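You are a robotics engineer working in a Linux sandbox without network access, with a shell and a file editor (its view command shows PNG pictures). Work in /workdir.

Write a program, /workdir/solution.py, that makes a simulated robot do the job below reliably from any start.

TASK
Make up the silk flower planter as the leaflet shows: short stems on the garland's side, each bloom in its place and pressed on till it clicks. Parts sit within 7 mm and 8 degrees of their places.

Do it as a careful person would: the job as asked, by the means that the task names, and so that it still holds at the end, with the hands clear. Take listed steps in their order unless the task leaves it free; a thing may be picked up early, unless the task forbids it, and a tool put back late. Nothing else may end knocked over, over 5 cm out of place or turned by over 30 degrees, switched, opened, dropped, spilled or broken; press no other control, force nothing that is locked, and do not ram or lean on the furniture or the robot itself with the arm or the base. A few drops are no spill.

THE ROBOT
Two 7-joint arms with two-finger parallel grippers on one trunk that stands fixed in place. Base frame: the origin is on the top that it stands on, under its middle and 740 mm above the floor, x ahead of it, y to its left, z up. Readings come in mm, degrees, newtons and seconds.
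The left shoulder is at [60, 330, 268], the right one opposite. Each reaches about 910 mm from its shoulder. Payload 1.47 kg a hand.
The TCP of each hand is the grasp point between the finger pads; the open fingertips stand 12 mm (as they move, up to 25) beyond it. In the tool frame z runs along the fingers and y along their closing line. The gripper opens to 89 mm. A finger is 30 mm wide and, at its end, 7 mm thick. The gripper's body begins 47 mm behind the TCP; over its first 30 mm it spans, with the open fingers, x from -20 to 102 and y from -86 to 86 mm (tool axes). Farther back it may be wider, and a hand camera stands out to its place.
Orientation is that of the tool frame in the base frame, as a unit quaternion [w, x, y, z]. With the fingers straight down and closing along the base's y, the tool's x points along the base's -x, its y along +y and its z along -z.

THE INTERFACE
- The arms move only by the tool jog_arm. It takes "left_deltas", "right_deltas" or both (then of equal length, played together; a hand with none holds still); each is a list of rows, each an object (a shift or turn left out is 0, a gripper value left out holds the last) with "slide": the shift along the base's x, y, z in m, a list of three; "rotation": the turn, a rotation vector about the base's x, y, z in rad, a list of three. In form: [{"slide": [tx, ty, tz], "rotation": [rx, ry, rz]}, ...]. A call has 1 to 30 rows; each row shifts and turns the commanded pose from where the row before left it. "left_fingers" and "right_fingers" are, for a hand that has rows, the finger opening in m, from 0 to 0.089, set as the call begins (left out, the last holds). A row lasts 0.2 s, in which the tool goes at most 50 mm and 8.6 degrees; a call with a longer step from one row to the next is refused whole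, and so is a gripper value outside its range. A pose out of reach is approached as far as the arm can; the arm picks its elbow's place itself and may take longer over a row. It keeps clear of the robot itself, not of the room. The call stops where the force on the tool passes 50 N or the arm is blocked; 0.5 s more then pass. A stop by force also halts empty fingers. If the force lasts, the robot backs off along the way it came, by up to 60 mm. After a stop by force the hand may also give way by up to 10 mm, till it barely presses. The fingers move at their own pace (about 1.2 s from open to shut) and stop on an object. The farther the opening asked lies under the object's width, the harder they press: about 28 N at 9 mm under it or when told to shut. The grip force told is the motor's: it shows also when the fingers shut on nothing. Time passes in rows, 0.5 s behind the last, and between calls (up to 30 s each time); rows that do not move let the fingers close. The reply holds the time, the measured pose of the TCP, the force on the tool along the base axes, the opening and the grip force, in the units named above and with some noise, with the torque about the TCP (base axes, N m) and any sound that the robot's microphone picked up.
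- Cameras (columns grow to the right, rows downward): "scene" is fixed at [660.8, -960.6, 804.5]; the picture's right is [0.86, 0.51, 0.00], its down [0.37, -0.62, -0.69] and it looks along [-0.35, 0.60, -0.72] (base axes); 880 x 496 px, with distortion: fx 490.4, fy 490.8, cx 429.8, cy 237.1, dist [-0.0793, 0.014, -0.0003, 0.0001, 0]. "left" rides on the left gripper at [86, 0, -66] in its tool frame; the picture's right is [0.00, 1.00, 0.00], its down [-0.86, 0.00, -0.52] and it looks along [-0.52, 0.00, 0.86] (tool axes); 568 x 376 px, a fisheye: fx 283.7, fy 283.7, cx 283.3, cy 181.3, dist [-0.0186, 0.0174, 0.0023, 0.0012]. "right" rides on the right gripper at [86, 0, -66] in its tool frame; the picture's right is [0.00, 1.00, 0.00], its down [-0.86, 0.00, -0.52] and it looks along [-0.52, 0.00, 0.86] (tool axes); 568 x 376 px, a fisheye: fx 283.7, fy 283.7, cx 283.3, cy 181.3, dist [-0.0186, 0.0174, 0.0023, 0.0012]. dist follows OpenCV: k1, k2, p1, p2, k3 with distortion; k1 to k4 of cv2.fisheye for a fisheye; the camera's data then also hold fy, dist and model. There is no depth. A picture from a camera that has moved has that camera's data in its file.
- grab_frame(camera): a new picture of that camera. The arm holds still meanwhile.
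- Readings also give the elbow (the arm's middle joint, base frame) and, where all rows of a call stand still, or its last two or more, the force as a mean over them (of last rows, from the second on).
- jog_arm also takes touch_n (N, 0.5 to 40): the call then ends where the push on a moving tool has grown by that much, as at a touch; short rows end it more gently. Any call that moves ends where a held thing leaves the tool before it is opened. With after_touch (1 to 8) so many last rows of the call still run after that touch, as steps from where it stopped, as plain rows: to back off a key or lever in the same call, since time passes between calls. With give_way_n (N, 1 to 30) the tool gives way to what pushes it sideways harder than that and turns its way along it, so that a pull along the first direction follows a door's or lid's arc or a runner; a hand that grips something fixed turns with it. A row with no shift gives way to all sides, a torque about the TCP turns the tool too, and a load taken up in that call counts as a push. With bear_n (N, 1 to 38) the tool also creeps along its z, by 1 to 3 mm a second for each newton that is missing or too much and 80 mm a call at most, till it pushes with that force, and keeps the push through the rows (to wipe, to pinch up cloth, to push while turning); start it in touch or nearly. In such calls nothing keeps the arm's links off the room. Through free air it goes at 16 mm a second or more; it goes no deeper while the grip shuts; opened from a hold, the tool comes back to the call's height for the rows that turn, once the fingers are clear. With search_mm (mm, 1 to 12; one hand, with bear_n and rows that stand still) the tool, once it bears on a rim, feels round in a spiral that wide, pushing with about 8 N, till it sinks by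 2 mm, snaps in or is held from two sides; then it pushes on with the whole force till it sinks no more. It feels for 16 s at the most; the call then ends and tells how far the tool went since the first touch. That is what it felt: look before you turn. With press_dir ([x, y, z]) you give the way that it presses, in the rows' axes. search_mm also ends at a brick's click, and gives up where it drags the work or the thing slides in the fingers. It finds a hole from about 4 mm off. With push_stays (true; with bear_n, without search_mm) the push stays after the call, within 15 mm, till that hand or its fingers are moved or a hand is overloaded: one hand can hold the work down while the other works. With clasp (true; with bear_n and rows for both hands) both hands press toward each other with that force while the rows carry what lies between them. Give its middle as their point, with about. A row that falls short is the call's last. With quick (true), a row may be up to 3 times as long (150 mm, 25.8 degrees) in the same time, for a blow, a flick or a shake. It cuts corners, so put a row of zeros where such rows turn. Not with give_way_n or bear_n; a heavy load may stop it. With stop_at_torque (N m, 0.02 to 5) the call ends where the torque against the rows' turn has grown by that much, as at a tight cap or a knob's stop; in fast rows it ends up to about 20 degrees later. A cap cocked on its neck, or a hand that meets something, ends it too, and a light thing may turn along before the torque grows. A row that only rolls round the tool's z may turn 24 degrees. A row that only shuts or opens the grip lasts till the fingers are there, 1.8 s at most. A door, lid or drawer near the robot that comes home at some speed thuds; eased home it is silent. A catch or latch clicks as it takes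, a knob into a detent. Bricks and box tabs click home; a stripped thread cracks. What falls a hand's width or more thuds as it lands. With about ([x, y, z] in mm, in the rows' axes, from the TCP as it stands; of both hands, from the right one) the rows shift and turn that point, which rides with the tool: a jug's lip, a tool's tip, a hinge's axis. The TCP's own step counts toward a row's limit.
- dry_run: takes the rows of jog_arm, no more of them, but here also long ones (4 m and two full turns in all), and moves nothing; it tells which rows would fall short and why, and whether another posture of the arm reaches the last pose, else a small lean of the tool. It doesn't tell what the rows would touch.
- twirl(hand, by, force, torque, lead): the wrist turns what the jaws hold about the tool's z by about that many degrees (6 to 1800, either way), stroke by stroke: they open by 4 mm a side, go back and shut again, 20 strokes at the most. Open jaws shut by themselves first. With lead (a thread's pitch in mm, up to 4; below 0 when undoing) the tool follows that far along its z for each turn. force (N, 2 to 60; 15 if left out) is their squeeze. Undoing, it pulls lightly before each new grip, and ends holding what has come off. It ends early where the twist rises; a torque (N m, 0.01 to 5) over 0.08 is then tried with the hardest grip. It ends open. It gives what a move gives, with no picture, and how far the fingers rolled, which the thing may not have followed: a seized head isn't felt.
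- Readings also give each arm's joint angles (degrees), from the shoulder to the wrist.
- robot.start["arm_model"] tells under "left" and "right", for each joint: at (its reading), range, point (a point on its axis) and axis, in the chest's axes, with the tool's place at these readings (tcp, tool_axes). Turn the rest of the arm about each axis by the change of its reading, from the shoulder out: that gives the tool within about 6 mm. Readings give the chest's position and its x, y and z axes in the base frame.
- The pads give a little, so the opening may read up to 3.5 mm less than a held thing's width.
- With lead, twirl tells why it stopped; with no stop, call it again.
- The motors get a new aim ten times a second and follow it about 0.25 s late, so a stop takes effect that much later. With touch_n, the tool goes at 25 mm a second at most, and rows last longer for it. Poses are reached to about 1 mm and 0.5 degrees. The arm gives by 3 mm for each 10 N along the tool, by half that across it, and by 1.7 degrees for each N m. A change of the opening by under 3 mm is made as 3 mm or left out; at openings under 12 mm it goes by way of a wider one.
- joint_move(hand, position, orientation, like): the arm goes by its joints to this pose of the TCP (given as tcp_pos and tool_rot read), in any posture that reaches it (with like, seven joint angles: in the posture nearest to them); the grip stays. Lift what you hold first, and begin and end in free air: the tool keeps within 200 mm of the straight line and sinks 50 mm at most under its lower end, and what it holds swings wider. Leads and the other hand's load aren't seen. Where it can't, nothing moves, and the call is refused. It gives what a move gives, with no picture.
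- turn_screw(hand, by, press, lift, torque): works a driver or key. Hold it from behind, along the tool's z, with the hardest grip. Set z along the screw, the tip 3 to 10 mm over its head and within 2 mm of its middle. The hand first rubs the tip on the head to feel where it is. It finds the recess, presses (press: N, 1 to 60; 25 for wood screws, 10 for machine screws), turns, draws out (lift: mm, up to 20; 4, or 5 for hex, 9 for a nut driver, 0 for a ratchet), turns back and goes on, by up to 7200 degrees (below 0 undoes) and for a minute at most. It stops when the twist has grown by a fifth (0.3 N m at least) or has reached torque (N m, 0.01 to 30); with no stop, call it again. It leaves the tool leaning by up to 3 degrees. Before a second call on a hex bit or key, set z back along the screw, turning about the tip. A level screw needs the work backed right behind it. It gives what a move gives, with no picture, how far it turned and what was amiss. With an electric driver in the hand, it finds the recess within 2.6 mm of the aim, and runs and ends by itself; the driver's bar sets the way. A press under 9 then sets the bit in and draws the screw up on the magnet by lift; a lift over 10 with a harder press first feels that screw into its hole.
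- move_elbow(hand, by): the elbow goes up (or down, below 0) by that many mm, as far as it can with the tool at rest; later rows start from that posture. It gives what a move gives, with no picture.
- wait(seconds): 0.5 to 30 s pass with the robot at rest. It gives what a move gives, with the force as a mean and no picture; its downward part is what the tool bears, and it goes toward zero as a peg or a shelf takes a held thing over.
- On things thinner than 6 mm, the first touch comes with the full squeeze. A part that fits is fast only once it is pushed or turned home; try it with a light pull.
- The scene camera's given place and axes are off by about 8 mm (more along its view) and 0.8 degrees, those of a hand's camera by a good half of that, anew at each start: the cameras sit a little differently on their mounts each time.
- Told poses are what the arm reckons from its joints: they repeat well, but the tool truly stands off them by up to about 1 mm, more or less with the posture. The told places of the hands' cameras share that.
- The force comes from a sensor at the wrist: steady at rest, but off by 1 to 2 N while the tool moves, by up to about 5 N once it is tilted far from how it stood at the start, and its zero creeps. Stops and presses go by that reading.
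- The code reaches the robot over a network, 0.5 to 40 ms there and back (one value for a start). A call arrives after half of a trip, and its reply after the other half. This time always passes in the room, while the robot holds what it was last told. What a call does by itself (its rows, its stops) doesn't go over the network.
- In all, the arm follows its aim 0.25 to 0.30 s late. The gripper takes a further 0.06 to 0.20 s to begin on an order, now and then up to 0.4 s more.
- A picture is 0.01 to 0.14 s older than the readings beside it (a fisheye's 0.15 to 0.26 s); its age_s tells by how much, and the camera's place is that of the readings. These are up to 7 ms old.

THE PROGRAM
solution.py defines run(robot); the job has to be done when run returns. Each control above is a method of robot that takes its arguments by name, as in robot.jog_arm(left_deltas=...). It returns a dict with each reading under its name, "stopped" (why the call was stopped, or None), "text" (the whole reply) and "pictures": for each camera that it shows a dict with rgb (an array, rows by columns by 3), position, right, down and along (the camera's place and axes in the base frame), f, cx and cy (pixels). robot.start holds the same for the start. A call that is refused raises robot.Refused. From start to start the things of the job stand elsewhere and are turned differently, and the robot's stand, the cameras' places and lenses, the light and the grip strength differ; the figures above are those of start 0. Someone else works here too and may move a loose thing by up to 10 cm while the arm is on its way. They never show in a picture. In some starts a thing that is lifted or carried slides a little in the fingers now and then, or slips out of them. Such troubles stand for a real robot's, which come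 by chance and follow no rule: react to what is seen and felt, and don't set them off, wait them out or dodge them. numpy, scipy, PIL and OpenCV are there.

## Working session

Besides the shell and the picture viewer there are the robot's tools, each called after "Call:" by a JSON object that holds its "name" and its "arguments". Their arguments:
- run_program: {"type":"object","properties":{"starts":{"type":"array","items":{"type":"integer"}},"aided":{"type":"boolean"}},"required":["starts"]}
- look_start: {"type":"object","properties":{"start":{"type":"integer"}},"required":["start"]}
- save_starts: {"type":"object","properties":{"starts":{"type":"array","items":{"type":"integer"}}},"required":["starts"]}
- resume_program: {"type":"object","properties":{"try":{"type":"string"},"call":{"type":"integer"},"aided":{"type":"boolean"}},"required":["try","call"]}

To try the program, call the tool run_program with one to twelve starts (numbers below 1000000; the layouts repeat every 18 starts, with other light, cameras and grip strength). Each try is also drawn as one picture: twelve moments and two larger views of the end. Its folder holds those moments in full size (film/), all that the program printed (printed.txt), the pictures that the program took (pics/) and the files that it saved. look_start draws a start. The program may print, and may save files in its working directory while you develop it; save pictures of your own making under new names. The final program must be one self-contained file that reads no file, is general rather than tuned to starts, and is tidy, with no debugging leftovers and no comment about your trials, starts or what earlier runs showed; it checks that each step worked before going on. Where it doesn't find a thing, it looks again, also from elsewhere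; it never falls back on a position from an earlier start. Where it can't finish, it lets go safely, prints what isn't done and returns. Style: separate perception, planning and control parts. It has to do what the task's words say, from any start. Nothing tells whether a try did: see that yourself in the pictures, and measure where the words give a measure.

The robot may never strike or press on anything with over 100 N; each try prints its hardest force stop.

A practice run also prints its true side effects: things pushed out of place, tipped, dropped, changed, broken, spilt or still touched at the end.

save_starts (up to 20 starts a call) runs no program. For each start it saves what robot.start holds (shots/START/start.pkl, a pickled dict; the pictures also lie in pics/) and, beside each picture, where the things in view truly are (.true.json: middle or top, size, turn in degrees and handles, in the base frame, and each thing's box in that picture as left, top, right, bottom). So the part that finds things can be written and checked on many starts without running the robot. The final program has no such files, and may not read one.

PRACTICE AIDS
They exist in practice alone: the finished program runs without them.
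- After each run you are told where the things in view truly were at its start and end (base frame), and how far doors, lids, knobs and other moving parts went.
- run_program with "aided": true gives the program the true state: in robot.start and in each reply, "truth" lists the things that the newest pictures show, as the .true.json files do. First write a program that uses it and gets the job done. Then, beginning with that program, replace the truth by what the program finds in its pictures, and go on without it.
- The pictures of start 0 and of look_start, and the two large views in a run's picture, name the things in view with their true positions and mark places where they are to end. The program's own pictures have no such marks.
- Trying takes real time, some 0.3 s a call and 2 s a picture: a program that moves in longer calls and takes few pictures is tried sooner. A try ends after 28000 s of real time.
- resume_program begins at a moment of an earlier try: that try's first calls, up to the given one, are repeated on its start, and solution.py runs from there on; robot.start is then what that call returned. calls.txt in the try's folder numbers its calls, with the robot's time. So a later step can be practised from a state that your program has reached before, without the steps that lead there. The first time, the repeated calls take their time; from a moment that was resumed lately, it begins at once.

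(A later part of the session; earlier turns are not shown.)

```bash
cd /workdir && cat src/k_kin.py src/l_body.py src/m_world.py src/n_route.py src/o_look.py
```

```text
# ======================================================================================
# Planning
# ======================================================================================

class Kinematics:
    """One arm's joints. All methods work on many postures at once (rows of seven degrees)."""

    def __init__(self, model, chest):
        self.low, self.high = np.array(model["range"], float).T
        frame = Pose(chest)
        self.points, self.axes = [], []
        for point, axis, at in zip(model["point"], model["axis"], model["at"]):
            self.points.append(frame.out(point))
            self.axes.append(frame.R @ unit(axis))
            frame = frame * Pose().turned(turn(axis, -at), np.array(point))
        self.points, self.axes = np.array(self.points), np.array(self.axes)
        tool_axes = Rotation.from_matrix(np.array(model["tool_axes"]).T).as_matrix()
        self.tool = frame * Pose(model["tcp"], tool_axes)
        self.shoulder = self.points[0]
        self._cross = np.array([np.cross(np.eye(3), a) for a in self.axes])

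    def links(self, q):
        """Turn and shift of the foot and the seven links from the posture with all joints at 0."""
        q = np.radians(np.atleast_2d(q))
        R = np.empty((len(q), 8, 3, 3))
        t = np.zeros((len(q), 8, 3))
        R[:, 0] = np.eye(3)
        sin, versine = np.sin(q)[..., None, None], 1 - np.cos(q)[..., None, None]
        joint = np.eye(3) + sin * self._cross + versine * (self._cross @ self._cross)
        for i in range(7):
            R[:, i + 1] = R[:, i] @ joint[:, i]
            t[:, i + 1] = t[:, i] + (R[:, i] - R[:, i + 1]) @ self.points[i]
        return R, t

    def tool_poses(self, R, t):
        return t[:, 7] + R[:, 7] @ self.tool.p, R[:, 7] @ self.tool.R

    def pose(self, q):
        p, R = self.tool_poses(*self.links(q))
        return Pose(p[0], R[0])

    def room(self, q):
        """Degrees to the nearest end of a joint's range."""
        return np.minimum(q - self.low, self.high - q).min(-1)

    def solve(self, p, R, seeds, steps=30, centring=0.0):
        """Postures near the seeds that put the tool at places p with axes R, and which of them do."""
        q = np.array(seeds, float)
        lever = 250.0
        middle, half = (self.low + self.high) / 2, (self.high - self.low) / 2
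        for step in range(steps + 1):
            link_R, link_t = self.links(q)
            tool_p, tool_R = self.tool_poses(link_R, link_t)
            spin = Rotation.from_matrix(R @ tool_R.transpose(0, 2, 1)).as_rotvec()
            error = np.concatenate([(p - tool_p) / lever, spin], 1)
            size = norm(error)
            if step == steps or (not centring and size.max() < 2e-4):
                break
            axes = np.einsum("nkij,kj->nki", link_R[:, :7], self.axes)
            points = np.einsum("nkij,kj->nki", link_R[:, :7], self.points) + link_t[:, :7]
            Jt = np.concatenate([np.cross(axes, tool_p[:, None] - points) / lever, axes], 2)
            J = Jt.transpose(0, 2, 1)
            pull = -centring * ((q - middle) / half) ** 3 * (step < steps - 6)
            damping = (1e-5 + 0.05 * np.minimum(size, 1) ** 2)[:, None, None] * np.eye(6)
            wanted = error[..., None] - J @ pull[..., None]
            move = (Jt @ np.linalg.solve(J @ Jt + damping, wanted))[..., 0] + pull
            move *= np.minimum(1, 0.6 / np.maximum(np.abs(move).max(1, keepdims=True), 1e-9))
            q = np.clip(q + np.degrees(move), self.low, self.high)
        return q, size < 2e-3


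def mirrored(spheres, signs):
    return np.vstack([spheres, spheres * [*signs, 1]])


# The right arm's foot and first six links, from the shoulder, with all joints at 0. The left is its mirror image.
LINK_SPHERES = [
    beads((0, 0, -250, 52), (0, 0, -130, 50)),
    beads((0, 0, -90, 50), (0, 0, 0, 52)),
    beads((0, 82, 0, 54), (0, 78, 85, 48), (0, 0, 110, 50), (0, 0, 170, 47)),
    beads((0, 0, 205, 47), (52, 0, 293, 52)),
    beads((52, -82, 293, 52), (-20, -75, 355, 46), (-25, 0, 385, 46), (-25, 0, 440, 44)),
    beads((-25, 0, 470, 43), (-25, -50, 530, 38), (-25, -58, 635, 42)),
    beads((-25, 12, 635, 44), (-101, 0, 630, 44), (-101, 0, 700, 41)),
]
BACK_OF_HAND = np.vstack([
    beads((0, 0, -175, 40), (0, 0, -150, 39)),
    mirrored(beads((0, 16, -125, 37), (2, 22, -95, 31), (4, 28, -70, 26)), (1, -1, 1)),
    beads((4, -40, -59, 13), (4, 40, -59, 13), spacing=1.6),
    mirrored(beads((-10, -40, -56, 11), (-10, 40, -56, 11), spacing=1.3) - [4, 0, 0, 0], (-1, 1, 1)) + [4, 0, 0, 0],
    mirrored(beads((-45, 7, -110, 17), (-45, 7, -92, 17), spacing=1.2), (1, -1, 1)),
    beads((42, 0, -118, 9), (76, 0, -94, 9), spacing=1.6),
    [(91, 0, -81, 20), (0, -44, -166, 12), (0, 44, -166, 12)],
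])
FINGER_HALF_WIDTH = 15.5


def fingertip(opening):
    """How far the fingertips stand beyond the TCP."""
    return np.sqrt(55.0 ** 2 - (opening / 2 - 9) ** 2) - 30


def hand_spheres(opening):
    """The gripper at this opening as spheres in the tool frame."""
    y, tip = opening / 2, fingertip(opening)
    pad = [(x, y + 3.3, tip - z, 3.5) for x in np.linspace(-12.3, 12.3, 5) for z in np.linspace(3.3, 36, 6)]
    crank = np.interp(opening, (0, 44, 89), (44, 62, 78)), np.interp(opening, (0, 8, 44, 89), (-43, -45, -51, -70))
    finger = np.vstack([
        pad,
        [(x, y + thick, tip - 0.3, 0.3) for x in (0.3 - FINGER_HALF_WIDTH, FINGER_HALF_WIDTH - 0.3) for thick in (0.3, 6.2)],
        beads((0, y + 6, tip - 15, 8), (0, y + 6, tip - 36, 8), spacing=1.3),
        mirrored(beads((7, y + 11, tip - 45, 8), (7, 20, -75, 8), spacing=2.0)[:3], (-1, 1, 1)),
        beads((0, y + 19, tip - 53, 8), (0, *crank, 8), (0, 46, crank[1] - 14, 8), spacing=9),
        [(0, (y + 19 + crank[0]) / 2, (tip - 53 + crank[1]) / 2, 8)],
    ])
    return np.vstack([BACK_OF_HAND, mirrored(finger, (1, -1, 1))])


class Unexplored:
    """All that might stand on the table before it has been looked at. Nothing tall stands at the arms' feet."""

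    def __init__(self, table, feet):
        self.table, self.feet = table, level(feet)
        self.bounds = np.array([-2000, -2000, 0]), np.array([2000, 2000, 275])

    def distance(self, points):
        top = np.interp(cdist(level(points), self.feet).min(1), (170, 260), (150, 275))
        return np.where(self.table.holds(points, -40), points[:, 2] - top, FAR)


TABLE_TOP = Box(Pose(), (-2000, -2000, -300), (2000, 2000, 0))
CAMERA_POLE = [Turned((-12, 0, 0), UP, [(0, 52), (105, 52), (150, 30), (640, 30), (650, 100), (950, 100)]),
               Box(Pose(), (-115, -28, 85), (48, 28, 115))]
POLE_SPHERES = np.vstack([beads((-12, 0, 10, 62), (-12, 0, 100, 58)), beads((-12, 0, 140, 36), (-12, 0, 650, 36)),
                          beads((-100, 0, 100, 32), (25, 0, 100, 32))])
# No arm reaches round the back of the pole.
DIVIDE = Box(Pose(), (-1000, -1, 0), (-12, 1, 1300))
# Where the controller lets no gripper go: round the arms' feet and the foot of the camera's pole.
KEEP_OUT = [Balls(np.vstack([beads((77, y, 53, 73), (77, y, 74, 73)), beads((55, y, 56, 73), (55, y, 200, 73), spacing=0.4)]))
            for y in (-330, 330)] + [Balls(np.array([(-12, 0, 35, 68)]))]
GRIPPER_RIM = np.flatnonzero(np.abs(hand_spheres(0)[:, 3] - 4) > 3)


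def carried(spheres, R, t):
    """Centres of these spheres for each of many turns and shifts."""
    return spheres[:, :3] @ R.transpose(0, 2, 1) + t[:, None]


class Arm(Kinematics):
    """An arm's joints together with its shape. It doesn't lean far back, nor straighten its elbow or wrist."""
    LEAST = (-180, -72, -180, 33, -180, 6, -180)

    def __init__(self, hand, model, chest):
        super().__init__(model, chest)
        side = 1 if hand == "right" else -1
        self.hand, self.low = hand, np.maximum(self.low, self.LEAST)
        self.shape = [spheres * [1, side, 1, 1] + [*self.shoulder, 0] for spheres in LINK_SPHERES]
        self.link_of = np.concatenate([[k] * len(spheres) for k, spheres in enumerate(self.shape)])
        self.link_radii = np.concatenate([spheres[:, 3] for spheres in self.shape])
        self.flange = np.array([[*(level(self.shoulder) + 45 * heading(yaw)), 28] for yaw in range(0, 360, 30)])

    def link_centres(self, R, t):
        return np.concatenate([carried(spheres, R[:, k], t[:, k]) for k, spheres in enumerate(self.shape)], 1)

    def solids(self, q, tool_spheres, berth=0.0):
        """The arm at rest as an obstacle, from its foot out; beyond the shoulder it is thicker by the berth."""
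        centres = self.link_centres(*self.links(q))[0]
        links = np.column_stack([centres, self.link_radii + berth * np.minimum(self.link_of / 2, 1)])
        tool = placed_spheres(tool_spheres, self.pose(q)) + [0, 0, 0, berth]
        return [Balls(links[self.link_of < 2]), Balls(links[(self.link_of >= 2) & (self.link_of < 5)]),
                Balls(links[self.link_of >= 5]), Balls(tool)]


class Space:
    """Where one arm may go, with its gripper and load as given, among the solids of the room and of the other arm."""
    LINK_GAP, ROBOT_GAP, SELF_GAP, JOINT_GAP = 22.0, 22.0, 6.0, 7.0

    def __init__(self, arm, tool_spheres, room, other_arm):
        self.arm, self.tool_spheres, self.room, self.other_arm = arm, tool_spheres, room, other_arm
        self.robot = [*CAMERA_POLE, DIVIDE, *other_arm]

    def among(self, room):
        return Space(self.arm, self.tool_spheres, room, self.other_arm)

    def opened(self, opening):
        return Space(self.arm, hand_spheres(opening), self.room, self.other_arm)

    def tool_gap(self, p, R):
        """The gap between the room and the gripper with its load, for many poses."""
        return clearance(self.room, carried(self.tool_spheres, R, p), self.tool_spheres[:, 3]).min(1)

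    def arm_slack(self, q):
        """What is left of the safety gaps that concern the links and the robot itself."""
        arm = self.arm
        R, t = arm.links(q)
        p, tool_R = arm.tool_poses(R, t)
        links, radii = arm.link_centres(R, t), arm.link_radii
        moving = arm.link_of >= 2
        coarse = self.tool_spheres[(self.tool_spheres[:, 3] > 7.5) | (np.arange(len(self.tool_spheres)) % 4 == 0)]
        tool, rim = carried(coarse, tool_R, p), self.tool_spheres[GRIPPER_RIM]
        slack = [clearance(self.room, links[:, moving], radii[moving]).min(1) - self.LINK_GAP,
                 clearance(self.robot, links[:, moving], radii[moving]).min(1) - self.ROBOT_GAP,
                 clearance(self.robot, tool, coarse[:, 3]).min(1) - self.ROBOT_GAP + 10,
                 clearance(KEEP_OUT, carried(rim, tool_R, p), rim[:, 3]).min(1) - 4,
                 3 * (arm.room(q) - self.JOINT_GAP)]
        for near, far, far_radii, gap in (
                (arm.link_of <= 3, tool, coarse[:, 3], self.ROBOT_GAP),
                (arm.link_of == 4, tool, coarse[:, 3], self.SELF_GAP),
                (arm.link_of == 5, tool[:, coarse[:, 2] > -140], coarse[coarse[:, 2] > -140, 3], self.SELF_GAP),
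                (arm.link_of <= 2, links[:, arm.link_of >= 5], radii[arm.link_of >= 5], self.SELF_GAP + 8),
                (arm.link_of <= 1, links[:, arm.link_of == 4], radii[arm.link_of == 4], self.SELF_GAP + 8)):
            a = links[:, near]
            square = (a * a).sum(-1)[:, :, None] + (far * far).sum(-1)[:, None] - 2 * a @ far.transpose(0, 2, 1)
            slack.append((np.sqrt(np.maximum(square, 0)) - radii[near, None] - far_radii).min((1, 2)) - gap)
        return np.min(slack, 0)

    def slack(self, q, gap):
        """Above 0 where the postures are free, with this gap round the gripper."""
        q = np.atleast_2d(q)
        return np.minimum(self.arm_slack(q), self.tool_gap(*self.arm.tool_poses(*self.arm.links(q))) - gap)


JOINT_WEIGHT = np.array([1.0, 1.0, 0.8, 0.8, 0.55, 0.55, 0.3])
TRAVEL_GAP = 22.0


def effort(a, b):
    return norm((a - b) * JOINT_WEIGHT)


def strain(q):
    """How far postures are from an easy one: elbow up, joints well inside their ranges and out of line."""
    q = np.atleast_2d(q)
    return (0.5 * np.abs(q[:, 2]) + 0.25 * np.abs(q[:, 4]) + np.maximum(np.abs(q[:, 1]) - 65, 0)
            + 1.5 * np.maximum(np.abs(q[:, [0, 2, 4, 6]]) - 145, 0).sum(1)
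            + 2.0 * np.maximum(55 - q[:, 3], 0) + 1.5 * np.maximum(np.abs(q[:, 5] - 90) - 60, 0))


def seed_postures(arm, p, count):
    """Rough postures from which to solve for each of the places p; count for each."""
    p = np.repeat(p, count, 0)
    way = np.degrees(np.arctan2(*(p - arm.shoulder)[:, [1, 0]].T)) * arm.axes[0][2]
    seeds = RANDOM.normal([0, 0, 0, 110, 0, 70, 0], [30, 25, 35, 20, 60, 45, 100], (len(p), 7))
    seeds[:, 0] += way
    return np.clip(seeds, arm.low + 10, arm.high - 10)


def postures(space, poses, count=10, near=None):
    """Free postures for the poses, as (index of the pose, joints, slack)."""
    p, R = np.array([pose.p for pose in poses]), np.array([pose.R for pose in poses])
    seeds = seed_postures(space.arm, p, count)
    if near is not None:
        seeds[::count] = near
    index = np.repeat(np.arange(len(poses)), count)
    q, solved = space.arm.solve(p[index], R[index], seeds, steps=24, centring=0.25)
    index, q = index[solved], q[solved]
    slack = space.arm_slack(q) if len(q) else np.zeros(0)
    return index[slack > 0], q[slack > 0], slack[slack > 0]


def follow(space, q, poses):
    """The postures that straight moves through the poses lead to from q, or None where they are not free."""
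    here, path = space.arm.pose(q), [q]
    for pose in poses:
        distance, angle = here.gap(pose)
        for share in np.linspace(0, 1, int(max(distance / 30, angle / 10)) + 2)[1:]:
            step = here.toward(pose, share)
            q, solved = space.arm.solve(step.p, step.R, path[-1][None], steps=8)
            if not solved[0] or np.abs(q[0] - path[-1]).max() > 28:
                return None
            path.append(q[0])
        here = pose
    path = np.array(path)
    return path if space.arm_slack(path).min() > min(-4, space.arm_slack(path[:1])[0] - 2) else None


def route(space, start, goal):
    """Postures to pass, each in a straight line of the joints, from start to goal; None if none is found."""
    ends = np.array([start, goal])
    lack = np.maximum(1.0 - space.slack(ends, TRAVEL_GAP), 0)
    if lack[1] > TRAVEL_GAP + 6:
        return None

    def free(a, b):
        """The share of the way from a to b that is free. Near the ends, the gaps may be as small as there."""
        q = np.linspace(a, b, int(effort(a, b) / 1.2) + 2)
        pardon = np.max([lack[k] * np.clip(1.15 - effort(q, ends[k]) / 25, 0, 1) for k in (0, 1)], 0)
        for first in range(0, len(q), 24):
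            hits = np.flatnonzero(space.slack(q[first:first + 24], TRAVEL_GAP) + pardon[first:first + 24] < 0)
            if len(hits):
                return max(first + hits[0] - 2, 0) / (len(q) - 1)
        return 1.0

    if free(start, goal) == 1:
        return [goal]
    trees = [[(start, None)], [(goal, None)]]
    for tree in trees:
        pose = space.arm.pose(tree[0][0])
        for rise in (60, 130, 220):
            q, solved = space.arm.solve(pose.p + rise * UP, pose.R, tree[-1][0][None])
            if solved[0] and free(tree[-1][0], q[0]) == 1:
                tree.append((q[0], tree[-1]))

    def grow(tree, target):
        parent = min(tree, key=lambda node: effort(node[0], target))
        share = free(parent[0], target)
        if share == 1 or share * effort(parent[0], target) > 4:
            tree.append((parent[0] + share * (target - parent[0]), parent))
            return tree[-1], share == 1
        return None, False

    def trail(node):
        return [] if node is None else trail(node[1]) + [node[0]]

    for attempt in range(400):
        side = attempt % 2
        if attempt < 2:
            node = trees[side][-1]
        else:
            blend = start + RANDOM.random() * (goal - start)
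            spread = min(20 + attempt / 3, 70) / JOINT_WEIGHT ** 0.7
            node, _ = grow(trees[side], np.clip(RANDOM.normal(blend, spread), space.arm.low, space.arm.high))
        if node is None:
            continue
        other, joined = grow(trees[1 - side], node[0])
        if joined:
            a, b = (node, other) if side == 0 else (other, node)
            return shortened(trail(a) + trail(b)[::-1][1:], free)[1:]
    return None


def shortened(path, free):
    for _ in range(2):
        kept = [path[0]]
        at = 0
        while at < len(path) - 1:
            at = next((k for k in range(len(path) - 1, at + 1, -1) if free(path[at], path[k]) == 1), at + 1)
            kept.append(path[at])
        for k in range(1, len(kept) - 1):
            for share in (0.6, 0.3):
                nearer = kept[k] + share * ((kept[k - 1] + kept[k + 1]) / 2 - kept[k])
                if free(kept[k - 1], nearer) == 1 and free(nearer, kept[k + 1]) == 1:
                    kept[k] = nearer
                    break
        path = kept
    return path


HAND_EYE = Pose((86, 0, -66), axes_from((-0.517, 0, 0.856), (0, 1, 0)))


def looking(target, distance, slant, yaw, aim=(0.0, 0.0)):
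    """The tool pose whose camera looks at the target toward this yaw, slanted from straight down.

    The target then shows so many degrees to the right of the picture's middle, and so many away from the fingers."""
    along = heading(yaw) * np.sin(np.radians(slant)) - UP * np.cos(np.radians(slant))
    sight = Pose(target - distance * along, axes_from(along, heading(yaw + 90)))
    return sight * Pose(R=turn((1, 0, 0), aim[1]) @ turn((0, 1, 0), aim[0])).inverse() * HAND_EYE.inverse()


def viewpoints(target, distance, slant, yaw, side, taken, room, line):
    """Tool poses for a close picture from one side (-1, 0 or 1) of a yaw, and what each costs.

    They keep away from lines of sight through bulky things in the room, and from the views already taken:
    round the line, if the target runs along one."""
    poses, costs, across = [], [], np.eye(3) - np.outer(line, line)
    for swing, steeper, farther in itertools.product((0, -15, 15, -35, 35, -60, 60, -100, 100, 180), (0, 14, -12, 30), (0, 45, 100)):
        pose = looking(target, distance + farther, slant - steeper, yaw + 32 * side + swing, (-12 * side, 9))
        apart = min((angle_between(*([(pose * HAND_EYE).p, view.pose.p] - target) @ across) for view in taken), default=90)
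        if slant - steeper >= 0 and apart > 14:
            poses.append(pose)
            costs.append(0.7 * abs(swing) + abs(steeper) + 0.35 * farther + 4 * max(28 - apart, 0))
    sights = target + unit([(pose * HAND_EYE).p - target for pose in poses])[:, None] * np.arange(38, distance, 12)[:, None]
    bulky = [solid for solid in room if not isinstance(solid, Turned) or solid.outline[:, 1].max() > 10 and not isinstance(solid, Foliage)]
    return poses, costs + 7 * np.clip(12 - clearance(bulky, sights, 0.0).min(1), 0, 12)


def best_posture(space, here, poses, costs):
    """The easiest free posture for one of the poses, as (index, joints); None if there is none."""
    gaps = space.tool_gap(np.array([pose.p for pose in poses]), np.array([pose.R for pose in poses]))
    free = [k for k in np.argsort(costs, kind="stable") if gaps[k] > TRAVEL_GAP]
    for first in range(0, len(free), 24):
        batch = np.array(free[first:first + 24])
        index, q, slack = postures(space, [poses[k] for k in batch], max(8, 96 // len(batch)), here)
        if len(q):
            best = np.argmin(costs[batch[index]] + strain(q) + 0.3 * effort(q, here) - np.minimum(slack, 15))
            return batch[index[best]], q[best]
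    return None


def parking(space, here, work):
    """A posture close by in which the arm is drawn back from the work, a solid."""
    roll = np.clip(here[6], -150, 150)
    q = RANDOM.uniform([here[0] - 130, -50, 0, 50, 0, 25, roll], [here[0] + 130, 10, 0, 130, 0, 100, roll], (400, 7))
    q = q[space.slack(q, TRAVEL_GAP) > 15]
    R, t = space.arm.links(q)
    p, tool_R = space.arm.tool_poses(R, t)
    centres = np.concatenate([space.arm.link_centres(R, t), carried(space.tool_spheres[::12], tool_R, p)], 1)
    intrusion = np.maximum(150 - work.distance(centres), 0).mean(1)
    ranked = q[np.argsort(intrusion + 0.15 * effort(q, here) + 0.3 * strain(q))]
    if not len(ranked):
        raise Trouble(f"the {space.arm.hand} arm finds no place to wait")
    direct = (goal for goal in ranked[:60] if space.slack(np.linspace(here, goal, 40)[8:], TRAVEL_GAP).min() > 0)
    return next(direct, ranked[0])


def spots_to_survey(view, table, shoulders):
    """The spots within the arms' reach at which the fixed camera does not show bare table."""
    spots = table.points(35.0).reshape(-1, 3)
    reach = cdist(spots, level(shoulders)).min(1)
    spots = spots[(reach < 800) & (reach > 70) & (spots[:, 0] > -40) & (table.wall().distance(spots) > 70)]
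    bare = cv2.erode((view.classes == TABLE).astype(np.uint8), np.ones((21, 21)))
    return spots[view.read(bare, view.pixels(spots)) == 0]


class Coverage:
    """Which spots have been seen steeply from how many places, and where a camera would add most."""

    def __init__(self, spots, height):
        self.spots, self.eyes, self.counts, self.wanted = spots, [], np.zeros(len(spots)), 4
        eyes = np.unique(np.round(level(spots) / 130), axis=0) * 130 + height * UP
        self.poses = [looking(eye, 0, 18, yaw) for eye in eyes for yaw in range(0, 360, 45)]

    def _seen(self, view, eye):
        return view.read(~view.hidden, view.pixels(self.spots, eye)) & (angle_between(eye.p - self.spots, UP) < 50)

    def add(self, view):
        self.counts += self._seen(view, view.pose)
        self.eyes.append(view.pose.p)

    def viewpoints(self, sample):
        """The tool poses for pictures that are worth taking, and their costs; the sample is any picture of that hand."""
        lack = np.maximum(self.wanted - self.counts, 0)
        eyes = [pose * HAND_EYE for pose in self.poses]
        gains = np.array([(cdist([eye.p], self.eyes).min() > 120) * lack[self._seen(sample, eye)].sum() for eye in eyes])
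        useful = np.flatnonzero(gains > 18)
        return [self.poses[k] for k in useful], -200 * gains[useful] / max(gains.max(), 1)
```

```bash
cd /workdir && cat src/p_grasp.py
```

```text
@dataclass
class Hold:
    """A way to grip: the thing as it then lies in the tool frame, the opening to come with and the one to ask."""
    load: object
    opening: float
    squeeze: float
    cost: float

    def tool_poses(self, thing):
        own = self.load.frames()[0].inverse()
        return [frame * own for frame in thing.frames()]

    def reach_down(self):
        """How much of a stem stands out beyond the fingers, toward its foot."""
        return ((np.array([(x, 0, fingertip(7)) for x in (-FINGER_HALF_WIDTH, FINGER_HALF_WIDTH)]) - self.load.foot)
                @ self.load.axis).min()


def holder_holds(holder, mounting):
    """The holder hangs by the middle of its upper edges, with the tool upright or slanted along it.

    To be mounted, it must be held by its top."""
    families = []
    rolls = [roll for roll in ((0,) if mounting else (0, 90, -90, 180)) if abs(abs(roll) - holder.lean) < 70]
    for roll, slant in itertools.product(rolls, (0, -13, 13, -25, 25)):
        width, height = np.roll(SIZES["holder"][1:], roll // 90)
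        axes = turn((0, 1, 0), slant + 180)
        corner = np.array([-FINGER_HALF_WIDTH * np.sign(axes[0, 2] * abs(slant)), 0, fingertip(width)])
        families.append([])
        for depth, play in itertools.product((24, 13.5), (20, 12)):
            top = Pose(corner * [0.3, 1, 1] + (depth + 0.7 * corner[0] * axes[0, 2]) * axes[:, 2], axes)
            load = Crate("holder", top * Pose(-(height + SIZES["holder"][2]) / 2 * UP)).rolled(roll)
            families[-1].append(Hold(load, width + play, width - 10, abs(slant) + 20 - play + 2.5 * (24 - depth)))
    return families


def stem_holds(stem, mounting):
    """Stems are held in a corner of the pads, under the leaves or else over them. Above 0, the slant turns the foot
    toward the camera. The bite is how far the corner reaches past the stem. A standing stem turns its leaves aside."""
    slants = (45, 55, 36, 65) if mounting else (90, -90, 70, -115, 45, -135)
    bites = (10, 8, 6, 4.5, 3.3) if mounting else (10, 8, 6, 4.5, 3.3, 2.4)
    spans = {52: 0, 108: 70} if stem.kind == "short" else {76: 0, 64: 8, 90: 12, 103: 25, **({} if mounting else {48: 40, 163: 70})}
    families, pads = [], hand_spheres(8)
    for top, slant in itertools.product(spans, slants):
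        axis, inward = turn((0, 1, 0), slant) @ -UP, np.sign(slant) * turn((0, 1, 0), slant)[:, 0]
        corner = np.array([-FINGER_HALF_WIDTH * np.sign(inward[0] + 1e-9 * slant), 0, fingertip(7)])
        families.append([])
        for bite, opening in itertools.product(bites, (26, 17)):
            along = top - min(bite * abs(axis[2] / axis[0]), 14) if abs(slant) <= 90 else top - 22
            load = Part(stem.kind, corner + bite * inward - along * axis, axis)
            cost = spans[top] + 10 * slants.index(slant) + 200 / bite - 20 + 1.5 * (26 - opening)
            if stem.lean < 45 or clearance([load.leaves()], pads[:, :3], pads[:, 3]).min() > -3.5:
                families[-1].append(Hold(load, opening, 0, cost))
    return [family for family in families if family]


def bloom_holds(bloom, mounting):
    """Blooms are held by their waist near a corner of the pads, with the socket slanted toward the camera.

    One that is upside down is best held from far aside, so that it can be laid on its side. One that lies in a corner
    may have to be taken askew, between its face and its socket."""
    families, leans = [], [(slant, 0) for slant in (30, 37, 22, 44, 12)]
    if bloom.overturned:
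        leans = [] if mounting else [(slant, 0) for slant in (-141, 116, -146, 165, 145, -165)]
    elif not mounting:
        leans += [(slant, 0) for slant in (60, -15, 80, -40)]
        askew = [*itertools.product((50, 75, 25, -35), (-25, 25)), *itertools.product((15, 40, -20, 65), (-48, 48)),
                 *itertools.product((25, 0.1, -25), (-60, 60))]
        leans += askew * bool(bloom.lean > 25)
    for number, (slant, skew) in enumerate(leans):
        axis = turn((0, 1, 0), slant) @ turn((1, 0, 0), skew) @ -UP
        families.append([])
        for inset, opening in itertools.product((11, 7), (62, 53)):
            point = np.array([(inset - FINGER_HALF_WIDTH) * np.sign(slant), 0, fingertip(BLOOM_WIDTH) - inset])
            cost = 5 * min(number, 9) + abs(skew) + 3 * (11 - inset) + 1.5 * (62 - opening)
            families[-1].append(Hold(Part(bloom.kind, point - BLOOM_WAIST * axis, axis), opening, 33, cost))
    return families


def holds(thing, mounting):
    """Families of holds that turn the arm alike, the best first."""
    families = (holder_holds if thing.kind == "holder" else stem_holds if thing.is_stem else bloom_holds)(thing, mounting)
    return sorted((sorted(family, key=lambda hold: hold.cost) for family in families), key=lambda family: family[0].cost)


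@dataclass
class Visit:
    """Straight moves at a thing or its place. The open fingers go between goal and aside; the load goes between
    goal, above and aloft. The posture is that in which the arm begins them."""
    goal: Pose
    aside: Pose
    above: Pose
    aloft: Pose
    cost: float
    posture: np.ndarray = None

    def path(self, picking):
        return [self.aside, self.goal, self.above, self.aloft][::1 if picking else -1]


@dataclass
class Transfer:
    hand: str
    hold: Hold
    thing: object
    place: object
    pick: Visit
    put: Visit
    mounting: bool

    @property
    def grip_cost(self):
        return self.hold.cost + self.pick.cost

    @property
    def cost(self):
        return self.grip_cost + self.put.cost


HOVER = 65.0
LEAST_GAP, TIGHT_GAP, GOOD_GAP, TABLE_GAP = 1.0, 3.0, 12.0, 1.2


def grasp_gaps(room, centres, radii):
    """Like clearance, but foliage counts as a tight fit even some way into it."""
    leaves = clearance([solid for solid in room if isinstance(solid, Foliage)], centres, radii)
    rest = clearance([solid for solid in room if not isinstance(solid, Foliage)], centres, radii)
    return np.minimum(rest, np.maximum(leaves, TIGHT_GAP + 0.25 * (leaves - TIGHT_GAP)))


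def sweep(room, spheres, poses, shifts):
    """For straight ways that begin at the poses, the gap of each sphere at each step."""
    centres = carried(spheres, np.array([pose.R for pose in poses]), np.array([pose.p for pose in poses]))
    return grasp_gaps(room, centres + np.multiply.outer(np.linspace(0, 1, 6), shifts)[:, :, None], spheres[:, 3])


def tightness(gaps):
    """The cost of sweeps; infinite where they come too near."""
    each = gaps.min(0)
    least = each.min(1)
    costs = 1.5 * norm(np.maximum(GOOD_GAP - each, 0)) + 25 * np.maximum(TIGHT_GAP - least, 0)
    return np.where(least > LEAST_GAP, costs, np.inf)


def ways_out(room, spheres, poses, ways):
    """For each pose, the shift along the best of its ways that leads into free air, and its cost."""
    shifts = HOVER * unit([np.broadcast_to(way, (len(poses), 3)) for way in ways])
    sweeps = [sweep(room, spheres, poses, shift) for shift in shifts]
    costs = np.array([tightness(gaps) + 2 * np.maximum(TRAVEL_GAP - gaps[-1].min(1), 0) + 2 * k for k, gaps in enumerate(sweeps)])
    return shifts[costs.argmin(0), np.arange(len(poses))], costs.min(0)


def free_goals(room, spheres, goals):
    centres = carried(spheres, np.array([goal.R for goal in goals]), np.array([goal.p for goal in goals]))
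    above = np.flatnonzero((centres[..., 2] - spheres[:, 3]).min(1) > TABLE_GAP)
    return [goals[k] for k, gap in zip(above, grasp_gaps(room, centres[above], spheres[:, 3]).min(1)) if gap > LEAST_GAP]


def visits(room, hold, thing, rise):
    """The visits at which the gripper stays clear of the room (less the table). The load is free so high above.

    A stem may graze what it lies against."""
    spheres = hand_spheres(hold.opening)
    goals = free_goals(room + KEEP_OUT, spheres, hold.tool_poses(thing))
    if not goals:
        return []
    back, aboves = -np.array([goal.R[:, 2] for goal in goals]), [goal.shifted(rise * UP) for goal in goals]
    if thing.kind in STEM_LENGTH:
        ways = [level(back), level(back) + 0.2 * UP] if thing.lean < 45 else [UP, back + UP]
    elif thing.kind in BLOOMS:
        ways = [back, thing.axis if thing.lean < 60 else UP, level(back) + 0.3 * UP]
    else:
        ways = [[UP - goal.R[2, 1] * goal.R[:, 1] for goal in goals]]
    asides, open_costs = ways_out(room + KEEP_OUT, spheres, goals, ways)
    load, at_rest = hold.load.spheres(), thing.spheres()
    load[:, 3] -= np.maximum(TIGHT_GAP - clearance(room, at_rest[:, :3], at_rest[:, 3]), 0) * (thing.kind in STEM_LENGTH)
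    loaded = np.vstack([hand_spheres(hold.squeeze + 9), load])
    alofts, load_costs = ways_out(room, loaded, aboves, [UP, back + UP, level(back) + 0.3 * UP])
    costs = open_costs + 0.5 * load_costs
    if thing.kind in STEM_LENGTH and thing.lean > 45:
        costs += 60 * np.abs([goal.R[2, 1] for goal in goals])
    return [Visit(goal, goal.shifted(aside), above, above.shifted(aloft), cost)
            for goal, aside, above, aloft, cost in zip(goals, asides, aboves, alofts, costs) if np.isfinite(cost)]


def best_visit(space, here, options, picking):
    """The visit that the arm can make most easily, with its posture; None if it can make none."""
    if not options:
        return None
    options = sorted(options, key=lambda visit: visit.cost)[::len(options) // 25 + 1]
    index, q, slack = postures(space, [visit.path(picking)[0] for visit in options], max(16, 300 // len(options)), here)
    costs = np.array([options[k].cost for k in index]) + 0.5 * strain(q) + 0.08 * effort(q, here) + np.maximum(15 - slack, 0)
    for k in np.argsort(costs)[:24]:
        if follow(space, q[k], options[index[k]].path(picking)[1:]) is not None:
            return replace(options[index[k]], cost=costs[k], posture=q[k])
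    return None


def sunk(thing):
    """How far a thing has to rise to be out of the planter or a hole, or off a stem's pin."""
    if thing.kind == "holder":
        return max(SIZES["planter"][2] - thing.box.bounds[0][2], 15.0)
    if thing.kind in STEM_LENGTH:
        tops = np.array([SIZES["block"][2], SIZES["holder"][2] + PLANTER_FLOOR]) - thing.foot[2]
        return tops[int(thing.foot[2] > 15)] if thing.lean < 45 else 20.0
    return PIN + 1


def drop_point(hold, place):
    """Where the load is let go. What goes into something goes as far down as the fingers allow, and sinks the rest.
    What is to come to rest on another side is turned far enough to tip the rest of the way."""
    if place.kind in BLOOMS:
        if place.lean < 45 or place.overturned:
            return place
        return place.placed(Pose().turned(turn(np.cross(UP, place.axis), 76 - place.lean), place.middle).shifted(5.5 * UP))
    if place.kind in STEM_LENGTH and place.lean < 45:
        return place.placed(Pose(max(HOLE_DEPTH + 3.5 - hold.reach_down(), 0) * UP))
    if place.kind == "holder" and abs(place.pose.R[2] @ hold.load.pose.R[2]) < 0.5:
        corners, along = place.box.corners(), place.pose.R[:, 0]
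        return place.placed(Pose().turned(turn(along, 31), corners[np.argmin(corners @ (np.cross(UP, along) + UP))]))
    spheres, floor = hand_spheres(hold.opening), SIZES["planter"][2] if place.kind == "holder" and place.seated else 0.0
    lowest = max((pose.out(spheres[:, :3])[:, 2] - spheres[:, 3]).min() for pose in hold.tool_poses(place))
    return place.placed(Pose(max(floor + 2.5 - lowest, 0.5) * UP))


def put_visits(room, hold, place):
    drop = drop_point(hold, place)
    return visits(room, hold, drop, sunk(drop) + 14)


def wary(visit, misses):
    """The visit, at a higher cost if grips like its own have failed."""
    alike = sum(np.all(np.array(visit.goal.gap(miss)) < (7, 20)) for miss in misses)
    return replace(visit, cost=visit.cost + 45 * alike)


def plan_transfer(space, here, room, thing, place, mounting, misses):
    """The best way for this arm to take the thing to the place; None if there is none."""
    best = None
    for family in holds(thing, mounting):
        if best and family[0].cost > best.cost - 25:
            break
        options = []
        for hold in family:
            if len(options) == 3:
                break
            picks = [wary(visit, misses) for visit in visits(room, hold, thing, sunk(thing) + 14)]
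            puts = put_visits(room, hold, place) if picks else []
            if puts:
                options.append((hold.cost + min(v.cost for v in picks) + min(v.cost for v in puts), hold, picks, puts))
        for _, hold, picks, puts in sorted(options, key=lambda option: option[0])[:2]:
            pick = best_visit(space.opened(hold.opening), here, picks, picking=True)
            put = pick and best_visit(space.opened(hold.opening), pick.posture, puts, picking=False)
            if put:
                plan = Transfer(space.arm.hand, hold, thing, place, pick, put, mounting)
                best = min(best or plan, plan, key=lambda plan: plan.cost)
                break
    return best


@dataclass
class Entry:
    """The holder leaning into the planter by one corner, which lies toward its end and its side."""
    goal: Pose
    corner: np.ndarray
    end: np.ndarray
    side: np.ndarray
    DIP, PLAY, STANDOFF = 7.0, 2.0, 5.0

    def leans(self):
        """Corner down, long edge down, and level."""
        roll = turn(np.cross(UP, self.side), 12)
        return turn(np.cross(UP, self.end), 4) @ roll, roll, np.eye(3)

    def first_offset(self):
        return (SIZES["planter"][2] - self.corner[2] - self.DIP) * UP - self.STANDOFF * (self.end + self.side)

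    def pose(self, lean, offset):
        return self.goal.turned(lean, self.corner).shifted(offset)


def best_entry(space, here, goal, holder):
    """The corner that leaves the gripper most room; the goal is the tool's pose when the holder is where it is let go."""
    options = []
    for signs in itertools.product((1, -1), repeat=2):
        corner = holder.pose.out(np.array([*signs, 0]) * SIZES["holder"] / 2)
        entry = Entry(goal, corner, *(sign * axis for sign, axis in zip(signs, holder.pose.R.T)))
        pose = entry.pose(entry.leans()[0], entry.first_offset())
        path = follow(space, here, [pose])
        if path is not None:
            options.append((space.tool_gap(pose.p[None], pose.R[None])[0] - 0.1 * strain(path[-1])[0], entry))
    if not options:
        raise Trouble("the arm can't lean the holder into the planter")
    return max(options, key=lambda option: option[0])[1]


def covering(thing, parts):
    """The stems that lie across a thing."""
    if thing.kind == "holder":
        return [part for part in parts if thing.box.distance(part.probes() - 12 * UP).min() < 0]
    line = thing.at(np.linspace(0, thing.length, 40))
    above = []
    for stem in parts:
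        if stem is not thing and stem.is_stem:
            points = stem.at(np.linspace(0, stem.length, 60))
            over = (cdist(level(line), level(points)) < (5 if thing.is_stem else 18)) & (points[:, 2] > line[:, 2:] + 2)
            above += [stem] * bool(over.any())
    return above


def resting_leans(thing):
    """How a thing may be set down, the best first: an overturned one is righted in steps, or else moved as it is."""
    if thing.kind == "holder":
        return [90 * (thing.lean > 135)]
    if thing.is_stem:
        return [90]
    return [ON_ITS_SIDE, UPSIDE_DOWN] if thing.overturned else [UPRIGHT] + [ON_ITS_SIDE] * bool(thing.lean > 25)


def resting_ways(kind, lean, spot, outward):
    """The ways in which a thing can rest at a spot, each with its cost for an arm that comes along this bearing."""
    ways = []
    for yaw in range(-180, 180, 45):
        if kind == "holder":
            crate = Crate(kind, upright(spot, outward + yaw)).rolled(lean)
            ways.append((RANDOM.uniform(0, 20), crate.placed(Pose(-crate.box.bounds[0][2] * UP))))
        elif kind in STEM_LENGTH:
            axis = unit(heading(outward + 180 + yaw) + 18 / (STEM_LENGTH[kind] - 42) * UP)
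            ways.append((0.2 * max(abs(yaw) - 60, 0), Part(kind, spot - level(axis) * STEM_LENGTH[kind] / 2 + 3 * UP, axis)))
        elif lean == ON_ITS_SIDE or not yaw:
            axis = turn(heading(outward + 90 + yaw), lean) @ UP
            ways.append((RANDOM.uniform(0, 20) + 0.1 * abs(yaw), Part(kind, spot + BLOOM_RESTS[lean] * UP - BLOOM_WAIST * axis, axis)))
    return ways


def resting_places(scene, thing, shoulder):
    """Places on bare table at which a thing could be set down, the handiest for an arm first."""
    spots = scene.table.points(45.0).reshape(-1, 3)
    spots = spots[scene.table.holds(spots, 110) & (np.abs(norm(spots - level(shoulder)) - 440) < 230) & (spots[:, 0] > 100)]
    room, places = scene.room([thing]) + scene.fixtures, []
    spots = spots[clearance(room, spots + 15 * UP, 0.0) > 40]
    costs = (0.1 * np.abs(norm(spots - level(shoulder)) - 470) + 0.08 * norm(spots - thing.middle)
             - 0.3 * clearance(room, spots + 15 * UP, 70.0))
    for lean, count in zip(resting_leans(thing), (8, 4)):
        options = [(cost + more, place) for cost, spot in zip(costs, spots)
                   for more, place in resting_ways(thing.kind, lean, spot, bearing(spot - shoulder))]
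        chosen = []
        for _, place in sorted(options, key=lambda option: option[0]):
            spheres = place.spheres()
            if clearance(room, spheres[:, :3], spheres[:, 3]).min() > 28 and all(norm(place.middle - seen.middle) > 40 for seen in chosen):
                bare, pale = votes(shown(scene.views, level(spheres[:, :3]), scene.walls()), TABLE, PALE)
                chosen += [place] * bool((bare > pale).mean() > 0.9)
                if len(chosen) == count:
                    break
        places += chosen
    return places


class Planner:
    """Chooses the arm, the thing and the way. The stations map each hand, the likelier first, to its space and joints;
    the misses are the tool poses of grips that have failed."""
    EASY, HARD = 85.0, 150.0

    def __init__(self, scene, stations, misses):
        self.scene, self.stations, self.misses = scene, stations, misses

    def transfer(self, hand, thing, place, mounting, without=()):
        room = self.scene.room([thing, *without])
        space, here = self.stations[hand]
        if norm([thing.middle, place.middle] - space.arm.shoulder).max() > 950:
            return None
        return plan_transfer(space.among(room + [TABLE_TOP]), here, room, thing, place, mounting, self.misses)

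    def direct(self, things, place, without=()):
        """The best way to bring one of the things to the place. A change of arms counts against it."""
        best, least = None, np.inf
        for number, hand in enumerate(self.stations):
            for thing in things if least > self.EASY + 40 * number else []:
                plan = self.transfer(hand, thing, place, True, without)
                if plan and plan.cost + 35 * number < least:
                    best, least = plan, plan.cost + 35 * number
                if least < self.EASY:
                    break
        return best

    def aside(self, thing, place=None):
        """A way to set a thing down where it is free, and from where it can be brought to the place, if one is given."""
        shoulders = [space.arm.shoulder for space, _ in self.stations.values()]
        shoulder = min(shoulders, key=lambda p: norm(p - (place or thing).middle))
        for spot in resting_places(self.scene, thing, shoulder) if self.can_take(thing) else []:
            plans = [plan for hand in self.stations if (plan := self.transfer(hand, thing, spot, False))]
            onward = plans and place and self.direct([spot], place, [thing])
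            if plans and (not place or onward and onward.grip_cost < self.EASY):
                return min(plans, key=lambda plan: plan.cost)
        return None

    def can_take(self, thing, without=()):
        room = self.scene.room([thing, *without])
        for family in holds(thing, False):
            options = [visit for hold in family[-3:] for visit in visits(room, hold, thing, sunk(thing) + 14)]
            if any(best_visit(space.among(room + [TABLE_TOP]), here, options, picking=True) for space, here in self.stations.values()):
                return True
        return False

    def blockers(self, thing):
        """The parts that keep a thing from being taken, the worst first."""
        gaps = {part: cdist(part.probes(), thing.probes()).min() for part in self.scene.loose if part is not thing}
        near = [part for part in sorted(gaps, key=gaps.get)[:3] if gaps[part] < 120]
        if self.can_take(thing) or not self.can_take(thing, near):
            return []
        return sorted(near, key=lambda part: not self.can_take(thing, [part]))

    def next_move(self, kind, place):
        """A transfer to the place or else one that prepares it: of a part to a handier spot, or out of the way.

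        None if there is none."""
        loose = self.scene.loose
        for part in loose:
            if min(solid.distance(part.probes()).min() for solid in place.solids() if not isinstance(solid, Foliage)) < 4:
                return part.kind == kind and self.direct([part], place) or self.aside(part)
        things = [self.scene.holder] if kind == "holder" else [part for part in loose if part.kind == kind]
        free = [thing for thing in things if not covering(thing, loose)]
        plan = self.direct(free, place)
        if plan and (plan.cost < self.HARD or plan.grip_cost < self.EASY):
            return plan
        for thing in free:
            detour = self.aside(thing, place)
            if detour and (not plan or detour.pick.cost < plan.pick.cost - 15):
                return detour
        if plan:
            return plan
        for thing in things:
            for part in covering(thing, loose) or self.blockers(thing) + [thing]:
                detour = not covering(part, loose) and self.aside(part)
                if detour:
                    return detour
        return None
```

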